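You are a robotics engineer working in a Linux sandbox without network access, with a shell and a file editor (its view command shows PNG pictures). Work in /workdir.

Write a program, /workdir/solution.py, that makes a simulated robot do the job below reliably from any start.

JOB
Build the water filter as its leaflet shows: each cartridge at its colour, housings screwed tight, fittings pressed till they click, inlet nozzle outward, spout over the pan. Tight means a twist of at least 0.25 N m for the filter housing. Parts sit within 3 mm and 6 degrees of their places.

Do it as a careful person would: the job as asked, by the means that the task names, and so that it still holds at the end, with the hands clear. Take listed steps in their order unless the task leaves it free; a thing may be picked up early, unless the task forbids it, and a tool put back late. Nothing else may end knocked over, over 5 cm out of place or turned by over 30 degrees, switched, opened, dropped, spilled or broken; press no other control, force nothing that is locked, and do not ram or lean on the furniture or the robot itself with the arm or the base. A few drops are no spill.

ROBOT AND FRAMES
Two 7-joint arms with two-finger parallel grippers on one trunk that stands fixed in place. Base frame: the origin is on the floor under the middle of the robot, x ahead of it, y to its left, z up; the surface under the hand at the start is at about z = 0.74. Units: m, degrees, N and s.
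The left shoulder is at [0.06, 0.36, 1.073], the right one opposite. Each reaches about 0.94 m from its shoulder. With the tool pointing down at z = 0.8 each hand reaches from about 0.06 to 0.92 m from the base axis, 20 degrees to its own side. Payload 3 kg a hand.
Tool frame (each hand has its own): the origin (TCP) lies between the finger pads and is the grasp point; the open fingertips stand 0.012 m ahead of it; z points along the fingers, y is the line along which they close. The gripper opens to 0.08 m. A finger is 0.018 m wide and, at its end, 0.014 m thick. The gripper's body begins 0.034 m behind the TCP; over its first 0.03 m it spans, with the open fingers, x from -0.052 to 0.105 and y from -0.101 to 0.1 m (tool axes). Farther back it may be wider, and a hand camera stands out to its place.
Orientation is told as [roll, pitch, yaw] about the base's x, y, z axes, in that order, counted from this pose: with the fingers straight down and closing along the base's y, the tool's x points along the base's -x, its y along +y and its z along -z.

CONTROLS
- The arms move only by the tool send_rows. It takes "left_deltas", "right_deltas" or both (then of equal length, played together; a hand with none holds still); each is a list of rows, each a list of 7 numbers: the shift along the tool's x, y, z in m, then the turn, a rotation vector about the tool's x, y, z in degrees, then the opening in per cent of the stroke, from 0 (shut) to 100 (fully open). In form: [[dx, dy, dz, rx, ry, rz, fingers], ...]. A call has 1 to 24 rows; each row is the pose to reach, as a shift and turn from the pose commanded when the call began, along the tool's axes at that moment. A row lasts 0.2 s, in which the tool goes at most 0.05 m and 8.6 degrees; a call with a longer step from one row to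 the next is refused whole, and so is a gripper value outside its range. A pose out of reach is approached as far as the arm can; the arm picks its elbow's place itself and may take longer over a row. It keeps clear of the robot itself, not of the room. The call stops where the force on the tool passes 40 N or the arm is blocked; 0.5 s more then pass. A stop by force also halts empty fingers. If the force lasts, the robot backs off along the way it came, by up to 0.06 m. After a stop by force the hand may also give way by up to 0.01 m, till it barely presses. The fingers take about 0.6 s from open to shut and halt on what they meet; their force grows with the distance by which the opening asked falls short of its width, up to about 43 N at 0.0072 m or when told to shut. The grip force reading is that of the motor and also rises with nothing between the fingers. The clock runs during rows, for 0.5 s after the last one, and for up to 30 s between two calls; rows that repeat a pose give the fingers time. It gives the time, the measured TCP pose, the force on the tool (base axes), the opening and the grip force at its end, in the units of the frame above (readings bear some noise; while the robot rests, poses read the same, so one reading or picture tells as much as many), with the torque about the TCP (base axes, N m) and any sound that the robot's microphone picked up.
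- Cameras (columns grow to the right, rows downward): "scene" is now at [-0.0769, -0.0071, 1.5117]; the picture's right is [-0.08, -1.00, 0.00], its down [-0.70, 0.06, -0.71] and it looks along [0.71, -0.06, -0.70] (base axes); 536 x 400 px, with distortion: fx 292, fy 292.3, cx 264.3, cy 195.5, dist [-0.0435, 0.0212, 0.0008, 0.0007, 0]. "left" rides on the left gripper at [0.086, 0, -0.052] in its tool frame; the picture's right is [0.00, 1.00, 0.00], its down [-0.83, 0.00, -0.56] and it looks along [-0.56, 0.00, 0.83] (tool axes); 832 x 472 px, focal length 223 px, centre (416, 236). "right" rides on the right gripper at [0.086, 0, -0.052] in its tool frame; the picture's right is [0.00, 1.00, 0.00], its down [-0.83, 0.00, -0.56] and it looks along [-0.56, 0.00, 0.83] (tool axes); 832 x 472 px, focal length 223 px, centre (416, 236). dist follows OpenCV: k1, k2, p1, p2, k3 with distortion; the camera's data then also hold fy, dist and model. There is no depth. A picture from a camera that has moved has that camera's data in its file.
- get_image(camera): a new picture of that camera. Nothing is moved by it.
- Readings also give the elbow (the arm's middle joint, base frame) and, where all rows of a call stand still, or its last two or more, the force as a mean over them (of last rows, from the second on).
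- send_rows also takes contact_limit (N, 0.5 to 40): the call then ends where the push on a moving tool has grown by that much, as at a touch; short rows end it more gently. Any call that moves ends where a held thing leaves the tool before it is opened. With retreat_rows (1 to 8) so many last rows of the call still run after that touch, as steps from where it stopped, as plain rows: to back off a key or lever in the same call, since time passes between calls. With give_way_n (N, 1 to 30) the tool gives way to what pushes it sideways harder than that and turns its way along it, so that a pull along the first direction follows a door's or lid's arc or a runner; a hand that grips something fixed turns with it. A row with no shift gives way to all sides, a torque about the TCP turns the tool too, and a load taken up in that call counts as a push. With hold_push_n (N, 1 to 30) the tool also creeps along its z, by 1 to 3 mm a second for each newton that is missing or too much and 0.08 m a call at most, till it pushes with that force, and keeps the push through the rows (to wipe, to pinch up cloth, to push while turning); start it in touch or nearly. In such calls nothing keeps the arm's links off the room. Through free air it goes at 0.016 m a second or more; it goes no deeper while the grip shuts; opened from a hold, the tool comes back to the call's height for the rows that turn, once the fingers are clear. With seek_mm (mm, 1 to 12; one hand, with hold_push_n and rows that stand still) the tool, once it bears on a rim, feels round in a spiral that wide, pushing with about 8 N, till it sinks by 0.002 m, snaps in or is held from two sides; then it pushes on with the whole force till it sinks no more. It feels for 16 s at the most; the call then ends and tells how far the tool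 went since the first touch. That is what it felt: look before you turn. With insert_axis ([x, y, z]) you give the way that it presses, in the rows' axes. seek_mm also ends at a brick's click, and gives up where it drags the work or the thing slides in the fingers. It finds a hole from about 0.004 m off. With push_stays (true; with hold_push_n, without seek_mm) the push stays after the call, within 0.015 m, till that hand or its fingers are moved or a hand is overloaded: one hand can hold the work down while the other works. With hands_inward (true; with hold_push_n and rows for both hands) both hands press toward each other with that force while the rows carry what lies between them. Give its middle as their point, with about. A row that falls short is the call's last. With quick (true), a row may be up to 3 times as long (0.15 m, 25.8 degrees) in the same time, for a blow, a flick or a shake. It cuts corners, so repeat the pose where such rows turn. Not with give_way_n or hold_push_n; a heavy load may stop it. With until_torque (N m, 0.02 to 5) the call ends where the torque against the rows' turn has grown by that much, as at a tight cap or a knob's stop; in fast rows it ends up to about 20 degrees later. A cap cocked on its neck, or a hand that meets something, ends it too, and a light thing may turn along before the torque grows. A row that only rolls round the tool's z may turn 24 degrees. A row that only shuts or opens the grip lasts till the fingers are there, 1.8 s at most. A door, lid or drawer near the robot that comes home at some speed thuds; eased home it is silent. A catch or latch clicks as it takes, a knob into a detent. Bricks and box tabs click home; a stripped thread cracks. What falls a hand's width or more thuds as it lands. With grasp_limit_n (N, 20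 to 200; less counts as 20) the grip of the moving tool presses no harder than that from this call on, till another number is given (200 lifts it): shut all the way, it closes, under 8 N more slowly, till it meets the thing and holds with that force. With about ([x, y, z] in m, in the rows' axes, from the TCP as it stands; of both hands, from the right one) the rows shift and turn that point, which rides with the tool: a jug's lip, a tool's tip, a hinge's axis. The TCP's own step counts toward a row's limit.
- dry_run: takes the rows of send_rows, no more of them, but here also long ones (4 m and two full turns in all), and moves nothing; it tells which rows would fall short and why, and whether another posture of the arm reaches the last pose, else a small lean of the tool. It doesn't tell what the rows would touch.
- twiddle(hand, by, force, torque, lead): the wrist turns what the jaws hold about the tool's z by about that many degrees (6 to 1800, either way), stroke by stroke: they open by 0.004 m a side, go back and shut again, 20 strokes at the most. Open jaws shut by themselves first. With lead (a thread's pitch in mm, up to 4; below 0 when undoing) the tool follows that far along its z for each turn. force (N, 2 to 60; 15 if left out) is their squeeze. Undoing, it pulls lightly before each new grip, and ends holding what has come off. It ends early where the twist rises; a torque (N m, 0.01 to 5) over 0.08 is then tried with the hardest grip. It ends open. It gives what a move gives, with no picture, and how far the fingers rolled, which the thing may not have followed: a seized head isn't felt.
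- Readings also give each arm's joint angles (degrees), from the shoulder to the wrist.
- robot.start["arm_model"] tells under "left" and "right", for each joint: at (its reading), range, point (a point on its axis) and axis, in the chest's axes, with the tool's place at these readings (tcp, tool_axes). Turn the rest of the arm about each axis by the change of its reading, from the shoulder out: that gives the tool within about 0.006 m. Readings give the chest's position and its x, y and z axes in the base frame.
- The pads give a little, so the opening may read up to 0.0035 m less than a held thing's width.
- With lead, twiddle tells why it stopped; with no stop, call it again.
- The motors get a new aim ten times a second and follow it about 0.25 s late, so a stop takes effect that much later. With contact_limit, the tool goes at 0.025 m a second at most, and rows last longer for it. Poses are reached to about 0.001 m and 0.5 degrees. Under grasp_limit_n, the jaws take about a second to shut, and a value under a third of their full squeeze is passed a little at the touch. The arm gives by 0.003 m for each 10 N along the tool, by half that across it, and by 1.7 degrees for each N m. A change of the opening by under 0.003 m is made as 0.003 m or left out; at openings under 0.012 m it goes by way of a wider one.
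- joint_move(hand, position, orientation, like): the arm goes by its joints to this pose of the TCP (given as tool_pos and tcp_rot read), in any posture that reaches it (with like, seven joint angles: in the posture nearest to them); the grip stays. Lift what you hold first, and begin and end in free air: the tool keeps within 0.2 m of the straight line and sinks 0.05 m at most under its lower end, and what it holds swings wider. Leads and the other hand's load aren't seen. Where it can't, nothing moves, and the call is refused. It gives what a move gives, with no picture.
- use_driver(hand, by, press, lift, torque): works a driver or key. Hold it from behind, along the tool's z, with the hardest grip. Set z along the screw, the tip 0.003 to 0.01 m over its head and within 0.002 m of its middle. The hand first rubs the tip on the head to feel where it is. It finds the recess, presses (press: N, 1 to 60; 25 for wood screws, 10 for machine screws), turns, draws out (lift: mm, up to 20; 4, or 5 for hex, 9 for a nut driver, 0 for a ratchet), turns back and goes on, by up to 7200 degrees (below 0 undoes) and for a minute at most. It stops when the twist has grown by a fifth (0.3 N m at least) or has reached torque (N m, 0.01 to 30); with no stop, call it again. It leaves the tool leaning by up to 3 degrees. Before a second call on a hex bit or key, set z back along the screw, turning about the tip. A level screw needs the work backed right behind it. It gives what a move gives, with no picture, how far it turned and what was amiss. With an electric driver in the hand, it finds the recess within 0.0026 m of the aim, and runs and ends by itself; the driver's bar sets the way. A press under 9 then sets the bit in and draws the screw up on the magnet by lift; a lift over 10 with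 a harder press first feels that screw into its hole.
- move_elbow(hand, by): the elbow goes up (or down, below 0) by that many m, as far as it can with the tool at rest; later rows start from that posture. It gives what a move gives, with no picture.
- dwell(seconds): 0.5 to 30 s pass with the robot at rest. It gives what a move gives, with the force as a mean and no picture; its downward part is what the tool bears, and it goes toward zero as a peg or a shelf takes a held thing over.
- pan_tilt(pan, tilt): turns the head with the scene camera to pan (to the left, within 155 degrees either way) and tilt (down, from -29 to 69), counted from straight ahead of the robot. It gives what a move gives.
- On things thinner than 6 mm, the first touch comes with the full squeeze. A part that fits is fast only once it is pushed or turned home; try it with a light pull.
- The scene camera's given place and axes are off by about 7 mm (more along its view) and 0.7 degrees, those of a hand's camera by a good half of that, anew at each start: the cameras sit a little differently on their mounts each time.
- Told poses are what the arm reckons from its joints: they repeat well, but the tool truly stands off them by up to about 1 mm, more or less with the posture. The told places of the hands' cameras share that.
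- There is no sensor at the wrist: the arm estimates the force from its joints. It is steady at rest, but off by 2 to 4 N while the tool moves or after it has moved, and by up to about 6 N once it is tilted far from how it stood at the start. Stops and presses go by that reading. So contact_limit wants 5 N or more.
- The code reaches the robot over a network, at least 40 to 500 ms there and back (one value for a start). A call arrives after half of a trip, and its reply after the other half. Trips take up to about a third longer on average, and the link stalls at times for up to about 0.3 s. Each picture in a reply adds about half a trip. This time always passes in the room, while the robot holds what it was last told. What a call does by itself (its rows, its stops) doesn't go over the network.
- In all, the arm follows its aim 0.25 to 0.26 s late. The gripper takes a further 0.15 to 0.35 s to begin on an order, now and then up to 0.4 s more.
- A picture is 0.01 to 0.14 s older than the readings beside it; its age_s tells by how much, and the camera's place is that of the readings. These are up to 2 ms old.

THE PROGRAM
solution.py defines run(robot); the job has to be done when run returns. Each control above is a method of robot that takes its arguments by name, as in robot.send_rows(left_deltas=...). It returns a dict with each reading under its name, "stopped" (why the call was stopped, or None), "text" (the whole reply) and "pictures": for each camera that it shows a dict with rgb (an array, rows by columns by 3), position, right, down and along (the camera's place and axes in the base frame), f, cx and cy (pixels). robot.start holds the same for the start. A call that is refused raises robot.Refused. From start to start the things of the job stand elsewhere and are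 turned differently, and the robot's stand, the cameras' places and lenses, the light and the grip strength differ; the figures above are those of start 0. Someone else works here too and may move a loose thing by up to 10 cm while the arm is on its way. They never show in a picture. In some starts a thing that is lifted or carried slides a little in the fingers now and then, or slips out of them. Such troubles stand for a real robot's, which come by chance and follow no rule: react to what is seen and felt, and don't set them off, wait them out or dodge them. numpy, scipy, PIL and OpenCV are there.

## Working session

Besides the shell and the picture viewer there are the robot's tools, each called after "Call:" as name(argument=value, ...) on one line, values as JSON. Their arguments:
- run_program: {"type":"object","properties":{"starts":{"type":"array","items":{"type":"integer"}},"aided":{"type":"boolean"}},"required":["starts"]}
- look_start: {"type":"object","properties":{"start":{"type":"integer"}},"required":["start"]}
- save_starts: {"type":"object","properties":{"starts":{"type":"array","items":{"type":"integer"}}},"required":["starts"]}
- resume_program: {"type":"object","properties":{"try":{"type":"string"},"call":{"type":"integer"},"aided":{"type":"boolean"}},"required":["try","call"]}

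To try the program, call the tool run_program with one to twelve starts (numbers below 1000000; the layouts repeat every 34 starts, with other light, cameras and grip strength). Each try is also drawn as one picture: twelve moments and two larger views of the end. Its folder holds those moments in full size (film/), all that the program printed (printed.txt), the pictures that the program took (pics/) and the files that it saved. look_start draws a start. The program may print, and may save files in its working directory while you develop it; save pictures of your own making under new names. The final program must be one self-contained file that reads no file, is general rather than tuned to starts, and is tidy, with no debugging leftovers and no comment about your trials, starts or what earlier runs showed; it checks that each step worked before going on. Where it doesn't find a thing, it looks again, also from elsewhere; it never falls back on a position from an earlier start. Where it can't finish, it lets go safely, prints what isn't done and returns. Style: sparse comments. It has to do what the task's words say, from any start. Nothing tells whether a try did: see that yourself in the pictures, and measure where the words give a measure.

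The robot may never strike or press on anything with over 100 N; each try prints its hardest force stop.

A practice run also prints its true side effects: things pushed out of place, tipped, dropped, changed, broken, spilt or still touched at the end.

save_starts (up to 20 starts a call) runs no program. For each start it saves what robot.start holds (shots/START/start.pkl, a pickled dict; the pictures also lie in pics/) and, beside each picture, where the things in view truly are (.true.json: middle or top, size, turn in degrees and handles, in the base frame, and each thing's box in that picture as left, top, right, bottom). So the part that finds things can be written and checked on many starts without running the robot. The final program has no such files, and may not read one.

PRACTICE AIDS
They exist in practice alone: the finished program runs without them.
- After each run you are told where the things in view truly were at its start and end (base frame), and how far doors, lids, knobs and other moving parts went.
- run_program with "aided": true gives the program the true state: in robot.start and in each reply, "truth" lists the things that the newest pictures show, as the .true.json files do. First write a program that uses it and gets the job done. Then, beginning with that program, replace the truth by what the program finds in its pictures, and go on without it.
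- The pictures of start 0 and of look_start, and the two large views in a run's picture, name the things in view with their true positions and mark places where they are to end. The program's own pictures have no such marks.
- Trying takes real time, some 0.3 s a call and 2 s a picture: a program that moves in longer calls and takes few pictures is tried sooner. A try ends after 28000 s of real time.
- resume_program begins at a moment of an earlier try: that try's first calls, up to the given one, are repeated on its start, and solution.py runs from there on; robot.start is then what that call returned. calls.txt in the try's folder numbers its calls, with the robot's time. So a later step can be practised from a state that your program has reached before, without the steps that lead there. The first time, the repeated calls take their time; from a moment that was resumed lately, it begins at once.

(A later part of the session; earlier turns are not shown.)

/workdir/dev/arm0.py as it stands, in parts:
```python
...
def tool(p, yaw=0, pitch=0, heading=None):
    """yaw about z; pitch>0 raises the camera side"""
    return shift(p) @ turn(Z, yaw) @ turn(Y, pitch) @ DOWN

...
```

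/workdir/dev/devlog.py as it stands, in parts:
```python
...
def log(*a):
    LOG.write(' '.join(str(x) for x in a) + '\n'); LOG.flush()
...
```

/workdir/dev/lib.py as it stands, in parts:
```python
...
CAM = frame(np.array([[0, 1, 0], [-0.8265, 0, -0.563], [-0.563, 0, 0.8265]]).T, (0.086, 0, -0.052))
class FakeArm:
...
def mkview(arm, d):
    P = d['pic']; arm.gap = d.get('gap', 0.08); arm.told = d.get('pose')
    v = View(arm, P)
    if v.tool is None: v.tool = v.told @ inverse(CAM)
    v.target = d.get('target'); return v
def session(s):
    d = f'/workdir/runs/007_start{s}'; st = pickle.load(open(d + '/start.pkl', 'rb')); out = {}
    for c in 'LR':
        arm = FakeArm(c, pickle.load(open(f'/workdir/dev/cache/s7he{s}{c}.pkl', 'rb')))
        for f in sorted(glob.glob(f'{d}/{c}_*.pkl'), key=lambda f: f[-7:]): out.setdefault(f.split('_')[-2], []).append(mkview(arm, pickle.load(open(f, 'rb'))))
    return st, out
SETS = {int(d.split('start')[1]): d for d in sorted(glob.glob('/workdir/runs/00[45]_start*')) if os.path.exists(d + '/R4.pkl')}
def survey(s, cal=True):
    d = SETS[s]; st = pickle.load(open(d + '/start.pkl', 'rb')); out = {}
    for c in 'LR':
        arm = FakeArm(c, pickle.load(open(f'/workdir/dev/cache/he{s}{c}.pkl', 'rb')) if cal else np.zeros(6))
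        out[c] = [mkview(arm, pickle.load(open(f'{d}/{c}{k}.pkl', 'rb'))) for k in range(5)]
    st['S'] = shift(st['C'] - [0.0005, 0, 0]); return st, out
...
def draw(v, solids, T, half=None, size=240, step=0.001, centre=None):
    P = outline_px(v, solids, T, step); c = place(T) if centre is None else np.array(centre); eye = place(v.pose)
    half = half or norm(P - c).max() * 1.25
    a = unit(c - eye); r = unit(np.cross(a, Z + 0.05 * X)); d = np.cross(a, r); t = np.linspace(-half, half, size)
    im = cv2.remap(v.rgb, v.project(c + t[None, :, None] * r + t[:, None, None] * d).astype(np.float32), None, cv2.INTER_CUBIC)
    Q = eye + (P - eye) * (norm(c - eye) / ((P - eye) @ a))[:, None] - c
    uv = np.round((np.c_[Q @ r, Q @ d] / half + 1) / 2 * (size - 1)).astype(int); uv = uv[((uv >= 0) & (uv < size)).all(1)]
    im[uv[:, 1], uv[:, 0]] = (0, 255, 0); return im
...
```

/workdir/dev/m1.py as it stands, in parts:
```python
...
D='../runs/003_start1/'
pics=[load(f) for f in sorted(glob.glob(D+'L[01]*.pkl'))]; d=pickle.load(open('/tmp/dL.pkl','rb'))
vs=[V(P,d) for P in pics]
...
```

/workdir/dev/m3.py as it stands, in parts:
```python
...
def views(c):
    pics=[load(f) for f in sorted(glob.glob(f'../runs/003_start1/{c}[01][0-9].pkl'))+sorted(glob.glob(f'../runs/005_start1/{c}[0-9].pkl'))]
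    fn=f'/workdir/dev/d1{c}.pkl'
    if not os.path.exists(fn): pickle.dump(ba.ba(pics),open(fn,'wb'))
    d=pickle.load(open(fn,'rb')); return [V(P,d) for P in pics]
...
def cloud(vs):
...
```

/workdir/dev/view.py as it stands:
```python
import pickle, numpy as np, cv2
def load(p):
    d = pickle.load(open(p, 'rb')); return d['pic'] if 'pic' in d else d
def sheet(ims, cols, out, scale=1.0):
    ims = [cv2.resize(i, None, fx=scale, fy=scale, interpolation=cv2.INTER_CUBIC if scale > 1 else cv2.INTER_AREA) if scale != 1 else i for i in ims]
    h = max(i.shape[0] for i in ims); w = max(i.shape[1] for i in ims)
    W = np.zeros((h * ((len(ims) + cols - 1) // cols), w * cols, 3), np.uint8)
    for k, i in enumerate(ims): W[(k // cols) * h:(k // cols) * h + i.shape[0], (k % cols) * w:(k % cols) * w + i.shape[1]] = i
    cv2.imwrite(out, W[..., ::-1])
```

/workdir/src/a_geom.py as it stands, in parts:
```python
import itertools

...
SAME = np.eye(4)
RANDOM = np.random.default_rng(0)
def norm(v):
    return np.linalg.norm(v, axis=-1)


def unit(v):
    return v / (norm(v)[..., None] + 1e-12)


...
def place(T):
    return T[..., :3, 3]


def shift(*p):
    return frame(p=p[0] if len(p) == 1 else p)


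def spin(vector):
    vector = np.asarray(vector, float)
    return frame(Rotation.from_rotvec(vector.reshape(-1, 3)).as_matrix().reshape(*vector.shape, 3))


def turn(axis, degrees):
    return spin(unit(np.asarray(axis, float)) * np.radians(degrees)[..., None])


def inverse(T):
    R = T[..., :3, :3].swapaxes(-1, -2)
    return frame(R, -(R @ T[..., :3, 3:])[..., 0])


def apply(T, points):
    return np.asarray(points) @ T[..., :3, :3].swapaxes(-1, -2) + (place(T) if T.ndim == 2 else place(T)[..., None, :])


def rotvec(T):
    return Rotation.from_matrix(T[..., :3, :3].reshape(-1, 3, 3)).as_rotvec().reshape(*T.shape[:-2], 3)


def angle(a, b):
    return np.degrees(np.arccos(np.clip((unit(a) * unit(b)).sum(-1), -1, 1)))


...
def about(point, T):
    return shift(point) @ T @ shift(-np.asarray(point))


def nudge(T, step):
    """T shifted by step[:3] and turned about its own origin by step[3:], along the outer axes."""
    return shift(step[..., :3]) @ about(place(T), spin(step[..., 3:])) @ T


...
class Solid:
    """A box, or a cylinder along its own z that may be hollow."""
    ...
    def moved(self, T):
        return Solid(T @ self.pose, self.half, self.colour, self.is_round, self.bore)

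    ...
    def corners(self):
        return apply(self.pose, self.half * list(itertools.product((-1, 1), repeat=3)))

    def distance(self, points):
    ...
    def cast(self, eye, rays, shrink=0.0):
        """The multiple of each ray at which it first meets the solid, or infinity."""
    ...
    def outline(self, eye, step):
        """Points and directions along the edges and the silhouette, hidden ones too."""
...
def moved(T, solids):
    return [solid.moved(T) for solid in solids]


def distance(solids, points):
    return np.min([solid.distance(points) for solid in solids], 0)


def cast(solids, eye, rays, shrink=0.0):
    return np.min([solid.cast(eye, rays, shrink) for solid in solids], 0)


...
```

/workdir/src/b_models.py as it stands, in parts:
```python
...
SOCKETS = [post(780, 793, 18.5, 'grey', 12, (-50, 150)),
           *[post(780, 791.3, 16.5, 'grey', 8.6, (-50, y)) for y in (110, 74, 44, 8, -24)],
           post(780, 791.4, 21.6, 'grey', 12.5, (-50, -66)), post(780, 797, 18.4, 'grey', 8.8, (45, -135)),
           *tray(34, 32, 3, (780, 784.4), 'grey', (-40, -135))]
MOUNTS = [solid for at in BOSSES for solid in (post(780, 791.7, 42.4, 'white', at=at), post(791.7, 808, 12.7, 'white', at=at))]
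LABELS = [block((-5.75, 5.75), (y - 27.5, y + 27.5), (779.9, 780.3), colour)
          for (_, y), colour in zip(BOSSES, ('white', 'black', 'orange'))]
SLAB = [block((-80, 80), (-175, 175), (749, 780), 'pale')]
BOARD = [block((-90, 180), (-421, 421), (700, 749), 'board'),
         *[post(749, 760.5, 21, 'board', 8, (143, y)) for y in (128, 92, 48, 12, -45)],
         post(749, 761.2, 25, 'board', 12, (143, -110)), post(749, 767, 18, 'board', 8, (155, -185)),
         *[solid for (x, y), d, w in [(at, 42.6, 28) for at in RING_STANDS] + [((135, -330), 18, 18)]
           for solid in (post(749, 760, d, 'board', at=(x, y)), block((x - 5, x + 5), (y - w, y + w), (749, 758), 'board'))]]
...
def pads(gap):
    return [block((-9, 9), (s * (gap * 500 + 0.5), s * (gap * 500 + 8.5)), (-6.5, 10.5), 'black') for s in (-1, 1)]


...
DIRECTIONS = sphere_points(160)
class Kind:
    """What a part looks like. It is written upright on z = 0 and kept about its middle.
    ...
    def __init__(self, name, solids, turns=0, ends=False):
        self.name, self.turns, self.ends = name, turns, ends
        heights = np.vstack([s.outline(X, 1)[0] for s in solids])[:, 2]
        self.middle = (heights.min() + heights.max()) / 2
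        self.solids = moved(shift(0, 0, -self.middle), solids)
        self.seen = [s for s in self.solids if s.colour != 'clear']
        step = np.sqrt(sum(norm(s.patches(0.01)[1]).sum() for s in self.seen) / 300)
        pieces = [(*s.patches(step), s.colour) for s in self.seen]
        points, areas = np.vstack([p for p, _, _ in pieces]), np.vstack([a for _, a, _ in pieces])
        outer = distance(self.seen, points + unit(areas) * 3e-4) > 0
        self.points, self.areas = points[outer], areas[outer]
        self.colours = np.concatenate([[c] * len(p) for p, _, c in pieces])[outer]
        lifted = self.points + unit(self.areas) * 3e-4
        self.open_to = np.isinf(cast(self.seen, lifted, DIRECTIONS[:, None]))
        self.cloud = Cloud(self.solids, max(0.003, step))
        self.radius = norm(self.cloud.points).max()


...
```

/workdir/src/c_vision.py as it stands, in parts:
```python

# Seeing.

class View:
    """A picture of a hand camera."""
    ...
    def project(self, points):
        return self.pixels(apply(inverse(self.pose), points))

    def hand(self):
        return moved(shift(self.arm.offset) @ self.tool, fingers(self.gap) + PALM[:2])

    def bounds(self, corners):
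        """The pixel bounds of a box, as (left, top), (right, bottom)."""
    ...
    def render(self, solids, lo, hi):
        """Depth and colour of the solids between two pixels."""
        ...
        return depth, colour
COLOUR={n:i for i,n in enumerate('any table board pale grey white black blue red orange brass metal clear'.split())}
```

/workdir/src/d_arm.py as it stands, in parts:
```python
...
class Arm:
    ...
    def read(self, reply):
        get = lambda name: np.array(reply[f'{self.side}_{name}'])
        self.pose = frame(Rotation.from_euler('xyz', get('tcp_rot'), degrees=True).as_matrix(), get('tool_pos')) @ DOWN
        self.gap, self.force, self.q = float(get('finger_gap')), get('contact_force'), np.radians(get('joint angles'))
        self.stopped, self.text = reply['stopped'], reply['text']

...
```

View /tmp/a.png

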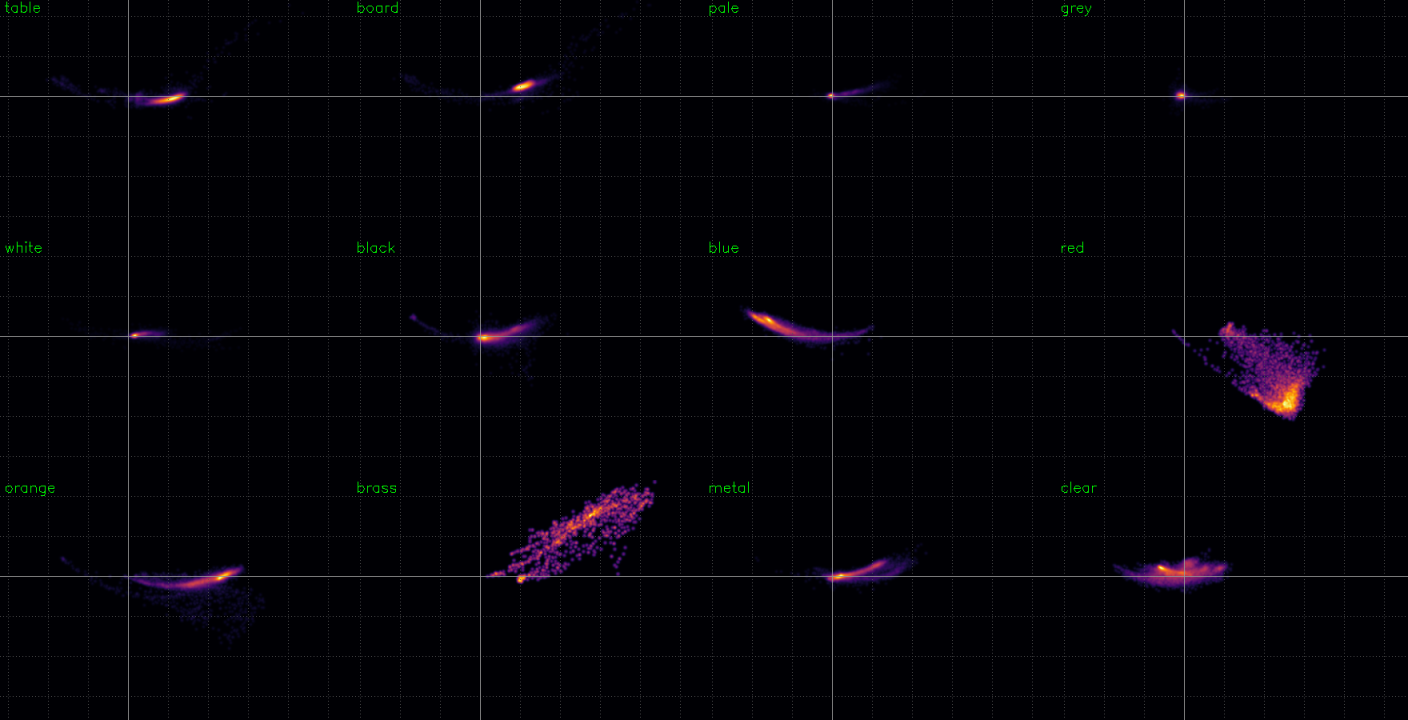

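```bash
cd /workdir && python - <<'E'
s=open('src/c_vision.py').read()
head=s[:s.index('COLOUR={')]
head=head.replace('''# Seeing.

class View:''','''# Seeing. Colours are told by warmth, greenness and brightness, as logarithms: their means, then their spreads.

TINTS = {'table': (0.5, -0.02, 4.2, 0.14, 0.025, 0.4), 'board': (0.54, 0.06, 4.7, 0.09, 0.025, 0.45),
         'pale': (-0.01, 0, 5.1, 0.035, 0.015, 0.3), 'grey': (-0.03, 0, 4.3, 0.05, 0.02, 0.4),
         'white': (0.12, 0, 5.0, 0.08, 0.02, 0.35), 'black': (0.05, 0, 3.6, 0.12, 0.035, 0.35),
         'blue': (-0.72, 0.08, 4.3, 0.2, 0.05, 0.5), 'red': (1.25, -0.37, 4.0, 0.22, 0.07, 0.5),
         'orange': (1.1, -0.02, 4.3, 0.16, 0.05, 0.45), 'brass': (1.45, 0.36, 4.1, 0.3, 0.07, 0.7),
         'metal': (0.1, 0, 4.8, 0.13, 0.03, 0.55), 'clear': (-0.08, 0.02, 4.2, 0.2, 0.04, 0.5)}
COLOUR = {name: k for k, name in enumerate([*TINTS, 'any'])}


def likelihood(tints, colour):
    warm, green, bright, *spreads = TINTS[colour]
    across = tints[..., 1] - tints[..., 0] * (green / warm)
    misses = (tints[..., 0] - warm, across, tints[..., 2] - bright)
    return (1 + sum((miss / s) ** 2 for miss, s in zip(misses, spreads)) / 5) ** -4 / float(np.prod(spreads))


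def sample(image, pixels):
    flat = pixels.reshape(len(pixels), -1, 2).astype(np.float32)
    return cv2.remap(image, flat, None, cv2.INTER_LINEAR, borderMode=cv2.BORDER_REPLICATE).reshape(*pixels.shape[:-1], 3)


class View:''')
body='''
class Window:
    """Part of a view, set against what is known to be there."""

    def __init__(self, view, known, centre=None, radius=0.0):
        self.view, self.pose = view, view.pose
        self.lo, self.hi = np.zeros(2, int), view.size
        if centre is not None:
            self.lo, self.hi = view.bounds(Solid(shift(centre), [radius] * 3, '').corners())
        self.empty = (self.hi - self.lo < 4).any()
        if self.empty:
            return
        self.smooth = cv2.GaussianBlur(view.rgb[self.lo[1]:self.hi[1], self.lo[0]:self.hi[0]].astype(np.float32), (0, 0), 0.7)
        self.depth, self.behind = view.render(known + view.hand(), self.lo, self.hi)
        self.free = ndimage.minimum_filter(self.depth, 3) + 0.003
        self.free[[0, -1]] = self.free[:, [0, -1]] = 0
        self.maps = {}

    def tints(self):
        r, g, b = np.moveaxis(np.log(self.smooth * self.view.arm.balance.astype(np.float32) + 6), -1, 0)
        return np.dstack([r - b, g - (r + b) / 2, (r + g + b) / 3])

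    def evidence(self, colour):
        """From -1 to 1: how much better the colour explains each pixel than the known things do."""
        if not self.maps:
            tints = self.tints()
            each = np.array([likelihood(tints, name) for name in TINTS])
            each = np.concatenate([each, 3 * each.mean(0)[None]])
            known = ndimage.maximum_filter(np.take_along_axis(each, self.behind[None], 0)[0], 1)
            self.maps = {'tints': tints, 'known': known + 0.03 * each[-1]}
        if colour not in self.maps:
            odds = np.log(likelihood(self.maps['tints'], colour) / self.maps['known'])
            self.maps[colour] = np.clip(odds / 1.5, -0.4 if colour == 'metal' else -1, 1)
        return self.maps[colour]

    def index(self, pixels):
        inside = np.clip(pixels - self.lo + 0.5, 0, self.hi - self.lo - 1).astype(np.int32)
        return inside[..., 1] * self.depth.shape[1] + inside[..., 0]

    def shows(self, points):
        q = apply(inverse(self.pose), points)
        return (q[..., 2] > 0.02) & (q[..., 2] < self.free.take(self.index(self.view.pixels(q))))

    def agreement(self, kind, poses):
        """For each pose of a part: the evidence summed over its pixels, and how many pixels those are."""
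        relative = (inverse(self.pose) @ poses).astype(np.float32)
        eye = place(inverse(relative)).astype(np.float32)
        q = apply(relative, kind.points)
        index = self.index(self.view.pixels(q))
        area = np.maximum(eye @ kind.areas.T - (kind.areas * kind.points).sum(1), 0) * self.view.lens[0, 0] ** 2
        area *= kind.open_to[(eye @ DIRECTIONS.T).argmax(1)] * (q[..., 2] > 0.02) * (q[..., 2] < self.free.take(index))
        area /= np.maximum(q[..., 2], 0.02) ** 3
        total = sum((self.evidence(c).take(index[:, kind.colours == c]) * area[:, kind.colours == c]).sum(1)
                    for c in np.unique(kind.colours))
        return total, area.sum(1)

    def edges(self, solids, relative, reach):
        """Visible outline points of the solids, their normals in the picture, and the offset and strength of the edge there."""
        eye = place(inverse(relative))
        step = max(0.001, norm(eye - np.mean([place(s.pose) for s in solids], 0)) / 110)
        points, along = (np.vstack(x) for x in zip(*[s.outline(eye, step) for s in solids]))
        keep = self.shows(apply(self.pose @ relative, points))
        points, along = points[keep], along[keep]
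        keep = (cast(solids, eye, points - eye, 1e-4) > 0.999) & (distance(solids, points) > -1e-4)
        beside = np.cross(unit(points - eye), along) * 4e-4
        left, right = (cast(solids, eye, points + s * beside - eye) for s in (-1, 1))
        keep &= np.abs(np.minimum(left, 9) + np.minimum(right, 9) - 2) * norm(points - eye) > 2e-4
        points, along = points[keep], along[keep]
        if not len(points):
            return points, np.zeros((0, 2)), np.zeros(0), np.zeros(0)
        pixels = self.view.pixels(apply(relative, points))
        tangent = unit(self.view.pixels(apply(relative, points + along * 1e-4)) - pixels)
        normal = tangent[:, ::-1] * (-1, 1)
        steps = np.arange(-reach - 0.75, reach + 0.8, 0.25)
        line = (pixels - self.lo)[:, None] + normal[:, None] * steps[:, None]
        profile = sum(sample(self.smooth, line + tangent[:, None] * t) for t in (-1, 0, 1)) / 3
        slope = norm(profile[:, 4:] - profile[:, :-4])
        peaks = slope[:, 1:-1] * (slope[:, 1:-1] >= np.maximum(slope[:, 2:], slope[:, :-2]))
        k, rows = (peaks * np.exp(-(steps[3:-3] / reach) ** 2 / 2)).argmax(1), np.arange(len(points))
        a, b, c = (slope[rows, k + i] for i in range(3))
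        offset = steps[k + 3] + np.clip((c - a) / (8 * (2 * b - a - c) + 1e-6), -0.2, 0.2)
        return points, normal, offset, np.clip((peaks[rows, k] - 3) / 15, 0, 1)


def align(pairs, relative, spread, reaches):
    """The numbers x, of about that spread, that lay outlines on edges, and the share of each outline that has an edge.

    Each pair is a window and some solids; relative(x) gives their poses in the cameras' frames.
    """
    x, spread = np.zeros(len(spread)), np.array(spread)
    for reach in reaches:
        poses = relative(x * spread)
        slopes = np.array([relative((x + 1e-3 * e) * spread) - poses for e in np.eye(len(x))]) / 1e-3
        rows = []
        for k, (window, solids) in enumerate(pairs):
            points, normal, offset, strength = window.edges(solids, poses[k], reach)
            q, dq = apply(poses[k], points), apply(slopes[:, k], points)
            flow = (dq[..., :2] - dq[..., 2:] * q[:, :2] / q[:, 2:]) / q[:, 2:] * window.view.lens[0, 0]
            rows.append(((flow * normal).sum(2).T, offset, strength))
        J, offset, strength = (np.concatenate(column) for column in zip(*rows))
        step = np.zeros(len(x))
        for _ in range(6):
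            weight = 0.4 * strength / (1 + ((offset - J @ step) * 3 / reach) ** 2)
            step = np.linalg.solve(J.T @ (J * weight[:, None]) + np.eye(len(x)), J.T @ (weight * offset) - x)
        x += step
    return x * spread, np.minimum(2 * strength, 1) * np.exp(-((offset - J @ step) / 0.8) ** 2)


def orientations(n):
    """Random turns: mostly as a part stands or lies, some quite free."""
    tilt = RANDOM.choice([0, 90, 180], n, p=[0.35, 0.6, 0.05]) + RANDOM.normal(0, 1, n) * RANDOM.choice([1, 12, 45], n)
    roll = RANDOM.choice([0, 90, 180, 270], n) + RANDOM.normal(0, 1, n) * RANDOM.choice([1, 15], n)
    return turn(Z, RANDOM.uniform(0, 360, n)) @ turn(Y, tilt) @ turn(Z, roll)


def mismatch(kind, a, b):
    """How far apart two poses of a part are: in m, and in degrees of a turn that shows."""
    R = (inverse(a) @ b)[..., :3, :3]
    tilt = angle(R[..., 2], Z)
    if kind.ends:
        tilt = np.minimum(tilt, 180 - tilt)
    twist = angle(R[..., 0], X) if kind.turns else 0
    return norm(place(a) - place(b)), np.maximum(tilt, np.minimum(twist, 180 - twist) if kind.turns == 2 else twist)


class Sighting:
    def __init__(self, pose, fill, edges, seen, score):
        self.pose, self.fill, self.edges, self.seen, self.score = pose, fill, edges, seen, score


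class Search:
    """Looks for one kind of part near one place, in several views."""

    def __init__(self, kind, views, known, centre, reach, loose=True):
        self.kind, radius = kind, reach + kind.radius
        windows = [w for w in (Window(view, known, centre, radius) for view in views) if not w.empty]
        probes = centre + DIRECTIONS[::4] * kind.radius * 0.6
        self.windows = [w for w in windows if w.shows(probes).mean() > 0.1]
        self.supports = [s for s in known if s.distance(centre) < radius] if loose else []
        self.probes = kind.cloud.points[::len(kind.cloud.points) // 80 + 1]
        area = norm(kind.areas).sum() / 4
        self.sizes = [area * (w.view.lens[0, 0] / max(0.06, apply(inverse(w.pose), centre)[2])) ** 2 for w in self.windows]

    def agreement(self, poses):
        return sum(np.array(w.agreement(self.kind, poses)) / size for w, size in zip(self.windows, self.sizes))

    def merit(self, poses):
        merit = self.agreement(poses)[0] / len(self.windows)
        if self.supports:
            gap = distance(self.supports, apply(poses, self.probes)).min(1)
            merit -= 40 * np.maximum(abs(gap - 0.0005) - 0.002, 0)
        return merit

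    def climb(self, poses, size, doubt=lambda poses: 0):
        """Better poses by trial and error, the best first."""
        merit = self.merit(poses) - doubt(poses)
        for keep, scale in ((48, 1), (32, 0.7), (20, 0.5), (12, 0.4), (8, 0.3), (6, 0.2), (6, 0.12), (6, 0.08)):
            best = np.argsort(-merit)[:keep]
            poses, merit, n = poses[best], merit[best], max(10, 300 // len(best))
            parents = np.repeat(poses, n, 0)
            steps = RANDOM.normal(0, size * scale, (len(parents), 6)) * (RANDOM.random((len(parents), 6)) < 0.55)
            pivots = apply(parents, self.kind.points[RANDOM.integers(len(self.kind.points), size=(len(parents), 1))])[:, 0]
            trials = shift(steps[:, :3]) @ about(pivots, spin(steps[:, 3:] * 1.5 / self.kind.radius)) @ parents
            merits = (self.merit(trials) - doubt(trials)).reshape(-1, n)
            best, better = merits.argmax(1) + np.arange(len(poses)) * n, merits.max(1) > merit
            poses[better], merit[better] = trials[best[better]], merits.max(1)[better]
        return poses[np.argsort(-merit)]

    def refine(self, pose, spread=(0.003,) * 3 + (0.15,) * 3, axes=SAME, reaches=(3, 2.5, 2, 1.5, 1.5)):
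        """Fit the outline; the spread of the pose counts along the given axes. Each view may be a little off."""
        cameras = inverse(np.array([w.pose for w in self.windows]))
        posed = lambda x: nudge(pose, (x[:6].reshape(2, 3) @ axes[:3, :3].T).ravel())
        play = [0.0005 if len(cameras) > 1 else 1e-6] * 3 * len(cameras)
        x, edges = align([(w, self.kind.seen) for w in self.windows],
                         lambda x: cameras @ shift(x[6:].reshape(-1, 3)) @ posed(x), [*spread, *play], reaches)
        total, seen = self.agreement(posed(x)[None])[:, 0]
        edges = edges.sum() / (len(edges) + 5)
        return Sighting(posed(x), total / (seen + 0.05), edges, seen, self.merit(posed(x)[None])[0] + edges)

    def rivals(self, pose):
        """The same part in the same place, but the other way round."""
        flips = [turn(axis, 180) for axis in (X, Y, Z)[:3 if self.kind.turns == 1 else 2 if self.kind.turns else 1]]
        flips = flips * (not self.kind.ends) + [turn(Z, 90)] * (self.kind.turns == 2)
        return [pose @ flip for flip in flips]

    def best(self, starts, size):
        """The best fit from many starting poses, with its lead over any other way of lying."""
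        if not self.windows:
            return None
        picks = []
        for pose in self.climb(starts, size):
            if all(np.any(np.array(mismatch(self.kind, pose, other)) > (0.004, 20)) for other in picks):
                picks.append(pose)
        found = [self.refine(pose) for pose in picks[:3]]
        for rival in self.rivals(max(found, key=lambda f: f.score).pose):
            found.append(self.refine(self.climb(rival[None], 0.003)[0]))
        for f in found:
            f.score += 0.03 * (f.pose[2, 2] > 0.9)
        best = max(found, key=lambda f: f.score)
        best.lead = min([best.score - f.score for f in found if mismatch(self.kind, best.pose, f.pose)[1] > 30] + [1])
        return best

    def around(self, seed, colour):
        """Starting poses that put some point of that colour at the seed."""
        points = self.kind.points[self.kind.colours == colour]
        n = 1500 if self.kind.radius < 0.03 else 3000
        points = points[RANDOM.integers(len(points), size=(n, 2))].mean(1)
        return shift(seed + RANDOM.normal(0, 0.002, (n, 3))) @ orientations(n) @ shift(-points)


def hot_spots(windows, colour, grid, count):
    """Places on a grid where most views show an unexplained colour."""
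    total, seen = np.zeros((2, *grid.shape[:3]), np.float32)
    for window in windows:
        q = apply(inverse(window.pose).astype(np.float32), grid)
        index = window.index(window.view.pixels(q))
        shown = (q[..., 2] > 0.02) & (q[..., 2] < window.free.take(index))
        total += shown * window.evidence(colour).take(index)
        seen += shown
    heat = ndimage.gaussian_filter(np.maximum(total / (seen + 1) - 0.2, 0), 1)
    peaks = (heat == ndimage.maximum_filter(heat, 7)) & (heat > 0.015)
    return grid[peaks][np.argsort(-heat[peaks])[:count]]
'''
open('src/c_vision.py','w').write(head+body)
s=open('src/b_models.py').read()
s=s.replace("self.points, self.areas = points[outer], areas[outer]","self.points, self.areas = points[outer].astype(np.float32), areas[outer].astype(np.float32)")
open('src/b_models.py','w').write(s)
E
cat > /tmp/s.py <<'E'
import sys; sys.path.insert(0,'/workdir/dev')
from lib import *
ims=[]
PADS=Kind('pads',pads(0.08))
res=[]
for s in (3,4,8):
    st,vs=session(s)
    for c in 'LR':
        l=[v for k in vs.values() for v in k if v.arm.side==c][:8]
        v=l[0]; v.rgb=np.mean([u.rgb for u in l],0); v.hand=lambda:[]
        w=Window(v,[]); T=v.tool@shift(0,0,PADS.middle)
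        S=Search(PADS,[v],[],place(T),0.01,False)
        st0=T@shift(RANDOM.normal(0,0.004,(3000,3))); T0=st0[S.merit(st0).argmax()]
        f=S.refine(T0,(0.003,)*3+(1e-5,)*3); print(s,c,place(inverse(T)@T0)*1e3,place(inverse(T)@f.pose)*1e3,round(f.fill,2),round(f.edges,2))
        res.append((w,f.pose@shift(0,0,-PADS.middle)))
        v.rgb=(255*(v.rgb/255)**0.7).astype(np.uint8)
        if s<8: ims+=[draw(v,PADS.solids,f.pose,0.02,300,centre=apply(v.tool,[0,sg*0.045,0])) for sg in (-1,1)]
sheet(ims,4,'/tmp/a.png')
E
cd dev; time python /tmp/s.py
```

```text
3 L [ 1.325 -0.602  0.561] [ 0.264 -0.506  1.173] 0.6 0.35
3 R [ 2.819 -0.94   2.249] [ 1.559 -0.873  3.099] 0.55 0.33
4 L [ 1.834 -0.298  0.345] [ 0.212 -0.271  1.053] 0.43 0.37
4 R [-2.683 -3.321  2.127] [-4.59  -3.083  2.815] 0.38 0.26
8 L [0.082 0.123 0.328] [1.21  0.477 1.005] 0.45 0.33
8 R [-1.371 -0.385  1.477] [-0.095  0.382  1.884] 0.5 0.31
real	0m1.241s
user	0m1.791s
sys	0m0.223s
```

View /tmp/a.png

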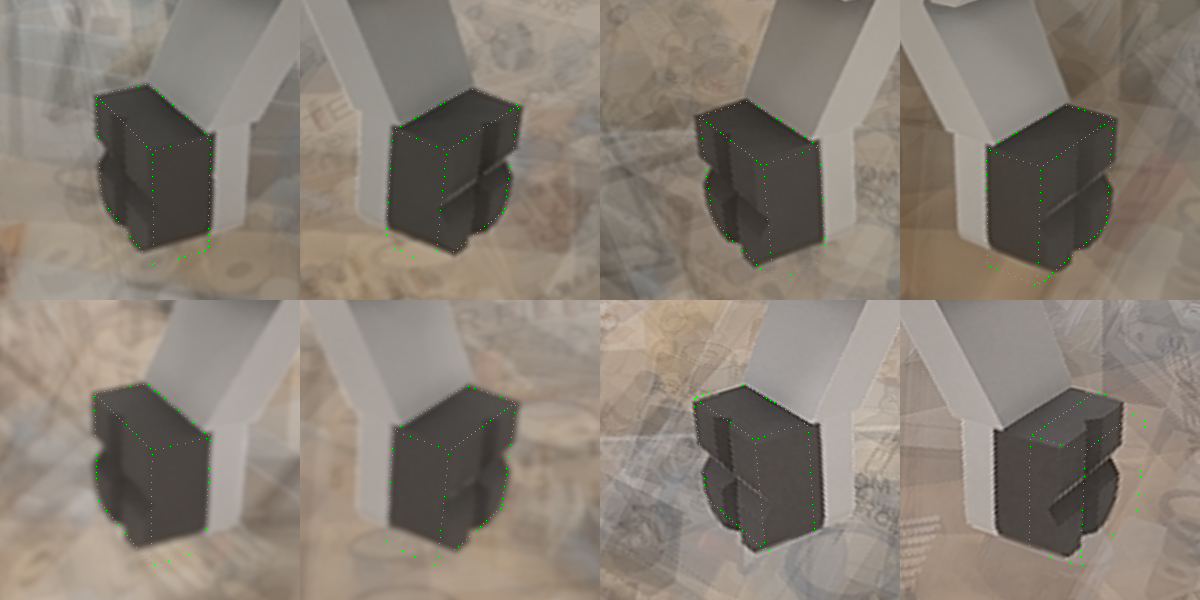

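```bash
cd /workdir && cat >> src/c_vision.py <<'E'


def lattice(xs, ys, zs, step):
    axes = [np.arange(lo, hi + 1e-6, step) for lo, hi in (xs, ys, zs)]
    return np.stack(np.meshgrid(*axes, indexing='ij'), -1).astype(np.float32)


def find_base(views):
    """Where the filter's base stands, roughly, by matching its plan with the views laid flat; and how well it matches."""
    ground = lattice((0.3, 1.0), (-0.55, 0.55), (0.782, 0.782), 0.002)[:, :, 0]
    total, count = 0, 1e-3
    for view in views:
        window = Window(view, [])
        shown = window.shows(ground)[..., None]
        total, count = total + shown * sample(window.tints(), view.project(ground)), count + shown
    flat = (np.where(count > 0.5, total / count, TINTS['table'][:3]) * (1, 1, 0.4)).astype(np.float32)
    solids, found = BOARD[:1] + SLAB + SOCKETS + MOUNTS + LABELS, []
    above = lattice((-0.09, 0.09), (-0.2, 0.2), (1, 1), 0.002)[:, :, 0]
    for yaw in range(-20, 21, 2):
        top = np.argmin([s.moved(turn(Z, yaw)).cast(above, -Z) for s in solids], 0)
        plan = np.array([TINTS[s.colour][:3] for s in solids])[top] * (1, 1, 0.4)
        _, match, _, (column, row) = cv2.minMaxLoc(cv2.matchTemplate(flat, plan.astype(np.float32), cv2.TM_CCOEFF_NORMED))
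        found.append((match, shift(*(ground[row, column] - above[0, 0])[:2], 0) @ turn(Z, yaw)))
    return max(found, key=lambda f: f[0])[::-1]


def calibrate(arm, views):
    """Set the camera's mount and colour balance from its view of the finger pads and of the base; gives the base's pose."""
    still = copy.copy(views[0])
    still.hand, still.rgb = list, np.mean([view.rgb for view in views], 0)
    grip = Kind('pads', pads(still.gap))
    rest = still.tool @ shift(0, 0, grip.middle)
    still.rgb *= 34 / np.percentile(Window(still, [], place(rest), grip.radius).smooth, 1, axis=(0, 1))
    search = Search(grip, [still], [], place(rest), 0.02, loose=False)
    found = rest
    for size in (0.005, 0.002, 0.0007):
        trials = found @ shift(RANDOM.normal(0, size, (1500, 3)))
        found = trials[search.merit(trials).argmax()]
    arm.mount = shift(still.told[:3, :3].T @ (place(rest) - place(found)))

    base = find_base(views)[0]
    pairs = [(Window(still, []), grip.solids)] * 4 + [(Window(v, moved(base, SLAB + MOUNTS)), SOCKETS + LABELS) for v in views]
    mount, told = arm.mount, inverse(np.array([window.view.told for window, _ in pairs]))
    pivot = apply(inverse(still.told), place(rest))
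    mounted = lambda x: shift(x[:3]) @ about(pivot, spin(x[3:6])) @ mount
    stood = lambda x: base @ shift(x[6:9]) @ spin(Z * x[9])
    things = lambda x: np.array([rest] * 4 + [stood(x) @ shift(play) for play in x[10:].reshape(-1, 3)])
    spread = [0.002] * 3 + [0.01] * 3 + [0.005] * 3 + [0.02] + [0.0002] * 3 * len(views)
    x, edges = align(pairs, lambda x: inverse(mounted(x)) @ told @ things(x), spread, (6, 5, 4, 3, 2, 2, 1.5, 1.5))
    arm.mount, base = mounted(x), stood(x)

    bare = apply(base, lattice((-0.035, -0.012), (-0.07, 0.15), (0.78, 0.78), 0.005).reshape(-1, 3))
    pale = np.vstack([sample(w.smooth, w.view.project(bare))[w.shows(bare)] for w, _ in pairs[4:]])
    arm.balance = 1 / np.median(pale / pale.mean(1, keepdims=True), 0)
    return base, edges.mean()
E
sed -i 's/^import itertools/import copy\nimport itertools/' src/a_geom.py
sed -i 's/(s \* (gap \* 500 + 0.5), s \* (gap \* 500 + 8.5)), (-6.5, 10.5)/(s * (gap * 500 + 0.5), s * (gap * 500 + 8.5)), (-4.6, 11)/' src/b_models.py
cat > /tmp/s.py <<'E'
import sys; sys.path.insert(0,'/workdir/dev')
from lib import *
out=[];ims=[]
for s in sorted(SETS):
    st,vs=survey(s,False)
    for c in 'LR':
        arm=vs[c][0].arm; t=time.time(); base,e=calibrate(arm,vs[c]); t=time.time()-t
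        x=pickle.load(open(f'/workdir/dev/cache/he{s}{c}.pkl','rb')); ba=shift(x[:3])@spin(x[3:6])
        tcp=apply(inverse(CAM),np.zeros(3)); d=apply(CAM@ba@inverse(arm.mount),tcp)*1e3
        v=vs[c][0]; v.rgb=np.mean([u.rgb for u in vs[c]],0); v.hand=list; w=Window(v,[])
        # pad dims
        dims=np.array([-9,9,.5,8.5,-4.6,11.]); J=[];rel=inverse(v.pose)@v.tool
        P,n,o,g=w.edges(pads(0.08),rel,2); P=P*1e3
        sel={'tip':(P[:,2]>10.9)&(P[:,0]>8.9),'outer':(abs(P[:,1])>48.4)&(P[:,0]>8.9),'backout':(abs(P[:,1])>48.4)&(P[:,2]<-4.5),'backfar':(P[:,0]<-8.9)&(P[:,2]<-4.5),'backnear':(P[:,0]>8.9)&(P[:,2]<-4.5),'farin':(P[:,0]<-8.9)&(abs(P[:,1])<40.6)}
        mid=v.pixels(apply(rel,np.c_[0*P[:,0],np.sign(P[:,1])*0.0445,0*P[:,0]+0.003])); sg=np.sign(((v.pixels(apply(rel,P/1e3))-mid)*n).sum(1))
        r=[np.median((o*sg)[m]) for m in sel.values()]
        out.append(np.r_[d,r]); print(s,c,round(t,1),round(e,2),(place(base)-place(st['S']))*1e3,np.degrees(rotvec(base)[2]).round(2),'vs BA',d.round(1),np.degrees(rotvec(inverse(ba)@arm.mount)).round(2),np.round(r,1),arm.balance.round(2))
print(np.mean(out,0),np.std(out,0))
E
cd dev; time python /tmp/s.py
```

```text
0 L 1.1 0.61 [ 0.683  0.35  -0.508] -0.01 vs BA [ 0.2 -0.2 -0.6] [-0.17  0.04  0.11] [ 1.8  0.5 -0.1  0.2  0.5  0.5] [1.   0.98 1.02]
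0 R 1.0 0.6 [ 1.308 -1.337 -2.211] 0.01 vs BA [-1.  -0.  -0.8] [-0.53  0.05 -0.04] [-0.6 -0.5  0.1 -0.7 -0.7  0. ] [0.98 0.98 1.04]
1 L 1.0 0.65 [ 0.596 -0.106 -0.883] -0.04 vs BA [ 0.4 -0.  -1.3] [-0.05  0.01 -0.01] [ 1.8  0.8 -0.   0.3  1.1  0.8] [1.01 0.98 1.01]
1 R 1.0 0.58 [ 0.078  0.914 -1.798] 0.04 vs BA [ 0.3 -0.4 -1.8] [-0.14 -0.1   0.04] [-0.3  1.2 -0.1  0.1  0.9  0.7] [1.01 0.97 1.02]
2 L 1.0 0.59 [ 0.983  1.058 -1.414] 0.09 vs BA [ 0.9 -0.2 -1.8] [ 0.03  0.03 -0.07] [ 0.5  0.5 -0.1  0.5  1.2  1.2] [0.98 0.98 1.04]
2 R 1.0 0.53 [ 0.185 -0.696 -3.777] -0.14 vs BA [-1.8 -0.6 -4.2] [-0.74 -0.3   0.19] [ 1.5  0.3 -0.1  0.6 -0.4  0.8] [nan nan nan]
3 L 1.1 0.65 [ 0.209  0.172 -1.399] -0.02 vs BA [-0.1  0.  -0.6] [-0.12  0.04  0.02] [-1.8  0.8 -0.1  0.2  1.   0.7] [1.   0.99 1.01]
3 R 1.1 0.65 [ 2.588  0.375 -0.812] 0.0 vs BA [-0.5  0.2  0.8] [-0.23  0.07 -0.07] [-0.4  1.2 -0.1  0.2  0.7  0.8] [0.98 0.98 1.04]
4 L 1.1 0.62 [-0.107 -1.175 -1.145] -0.09 vs BA [ 0.4 -0.3 -1.3] [-0.09 -0.01 -0.02] [ 1.8  0.8 -0.1  0.4  1.3  0.6] [0.99 1.   1.01]
4 R 1.1 0.67 [-0.147  1.409 -2.455] 0.11 vs BA [-1.4 -0.6 -0.4] [-0.42  0.02  0.07] [-0.4  0.   0.1 -0.5 -0.4  0.4] [1.01 1.   0.99]
5 L 1.1 0.63 [ 0.472 -0.105 -1.316] -0.07 vs BA [ 0.4 -0.3 -1.2] [-0.03 -0.01  0.02] [-1.7  1.2 -0.  -0.   1.   0.8] [1.   0.99 1.01]
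5 R 1.2 0.61 [-0.587 -0.17  -2.319] -0.0 vs BA [0.8 0.2 0.1] [ 0.22  0.02 -0.08] [ 1.4  0.3 -0.1  0.7 -0.8  1.3] [0.98 0.99 1.03]
8 L 1.1 0.65 [ 0.516  0.116 -1.699] 0.04 vs BA [ 1.2 -0.4 -2.2] [ 0.17  0.02 -0.12] [ 1.5  0.2 -0.1  0.4  1.2  1.1] [1.02 1.02 0.96]
8 R 1.1 0.64 [-1.442  0.35  -1.954] -0.08 vs BA [-0.8  0.1 -0.2] [-0.27  0.03  0.01] [-0.6 -0.4  0.1 -0.6 -0.3  0.2] [1.03 1.   0.97]
10 L 1.1 0.6 [ 1.982  1.154 -1.176] 0.13 vs BA [ 0.3 -0.3 -0.3] [-0.03  0.   -0.06] [ 1.5  0.6 -0.1  0.5  1.2  0.8] [1.01 1.   0.99]
10 R 1.1 0.54 [ 1.255 -0.643 -2.799] -0.01 vs BA [ 0.7 -0.2 -0.8] [-0.24 -0.15 -0.06] [-1.1  1.1 -0.   0.2  0.5  0.5] [1.03 1.   0.97]
14 L 1.2 0.66 [ 0.222  0.275 -0.908] 0.03 vs BA [ 0.2 -0.4 -0.8] [-0.14 -0.01  0.05] [ 1.8  0.6 -0.2  0.2  0.9  1.1] [0.97 0.99 1.05]
14 R 1.1 0.57 [ 1.77  -0.249 -2.395] 0.05 vs BA [-0.7 -0.4 -0.8] [-0.58 -0.02  0.03] [-0.8 -0.4  0.1 -0.5 -0.6 -0. ] [0.94 0.99 1.08]
15 L 1.1 0.66 [ 0.243  0.163 -0.622] -0.02 vs BA [-0.5 -0.3 -0.5] [-0.23 -0.02  0.02] [-1.2  1.7  0.  -0.3 -0.1  0.3] [1.04 0.99 0.97]
15 R 1.1 0.59 [ 0.436 -1.176 -1.444] -0.03 vs BA [-0.7 -0.  -0.9] [-0.36  0.08 -0.  ] [-0.9 -0.4  0.1 -0.3 -0.   0.1] [1.05 1.   0.96]
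[-0.09  -0.2   -0.984  0.189  0.505 -0.042  0.077  0.417  0.629] [0.778 0.222 0.991 1.274 0.596 0.08  0.415 0.726 0.382]
numpy/_core/fromnumeric.py:3860: RuntimeWarning: Mean of empty slice.
  return _methods._mean(a, axis=axis, dtype=dtype,
numpy/_core/_methods.py:136: RuntimeWarning: invalid value encountered in divide
  ret = um.true_divide(

real	0m22.586s
user	0m32.704s
sys	0m0.719s
```

```bash
cd /workdir/dev && cat > /tmp/s.py <<'E'
import sys; sys.path.insert(0,'/workdir/dev')
from lib import *
d='/workdir/runs/003_start1/'
arm=FakeArm('L',pickle.load(open('d1L.pkl','rb')))
vs=[mkview(arm,pickle.load(open(d+f'Lg{k}.pkl','rb'))) for k in (0,20,50)]
l=[mkview(arm,pickle.load(open(f,'rb'))) for f in sorted(glob.glob(d+'L[01]*.pkl'))]; l[0].rgb=np.mean([u.rgb for u in l],0).astype(np.uint8); vs.append(l[0])
print([pickle.load(open(d+f'Lg{k}.pkl','rb')).keys() for k in (0,)])
ims=[]
for v,g in zip(vs,(0,16,40,80)):
    # rectify on the plane x=+9 and the plane z=-5
    y=np.arange(-14,14,0.07)+(g/2+4 if g else 0); z=np.arange(16,-12,-0.07)
    for sg in (1,-1):
        P=np.stack(np.broadcast_arrays(9,sg*y[None],z[:,None]),-1)/1e3
        im=cv2.remap(v.rgb,v.project(apply(v.tool,P)).astype(np.float32),None,cv2.INTER_CUBIC); im=(255*(im/255)**0.6).astype(np.uint8)
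        for k in range(-60,61,2):
            c=np.argmin(abs(y-k)); r=np.argmin(abs(z-k)); col=(255,0,0) if k%10==0 else (0,255,0)
            if y[0]<k<y[-1]: im[::8,c]=col; cv2.putText(im,str(k),(c-8,395),0,0.35,col)
            if z[-1]<k<z[0]: im[r,::8]=col; cv2.putText(im,str(k),(0,r),0,0.35,col)
        if g in(0,) and sg==1 or g==40 and sg==1 or g==80: ims.append(im)
sheet(ims,4,'/tmp/a.png')
E
python /tmp/s.py; grep -n "Lg" -B2 -A2 ../runs/003_start1/solution.py | head -20
```

```text
[dict_keys(['pic', 'truth', 'text'])]
66-    L.move([0.5, 0.1, 1.05], rpy(0, 0, 0))
67-    for g in (50, 20, 0):
68:        L.move(g=g); L.pic(f'Lg{g}')
69-    L.move(g=100)
70-    L.move([0.45, 0.12, 1.05], rpy(-80, 0, 0))
```

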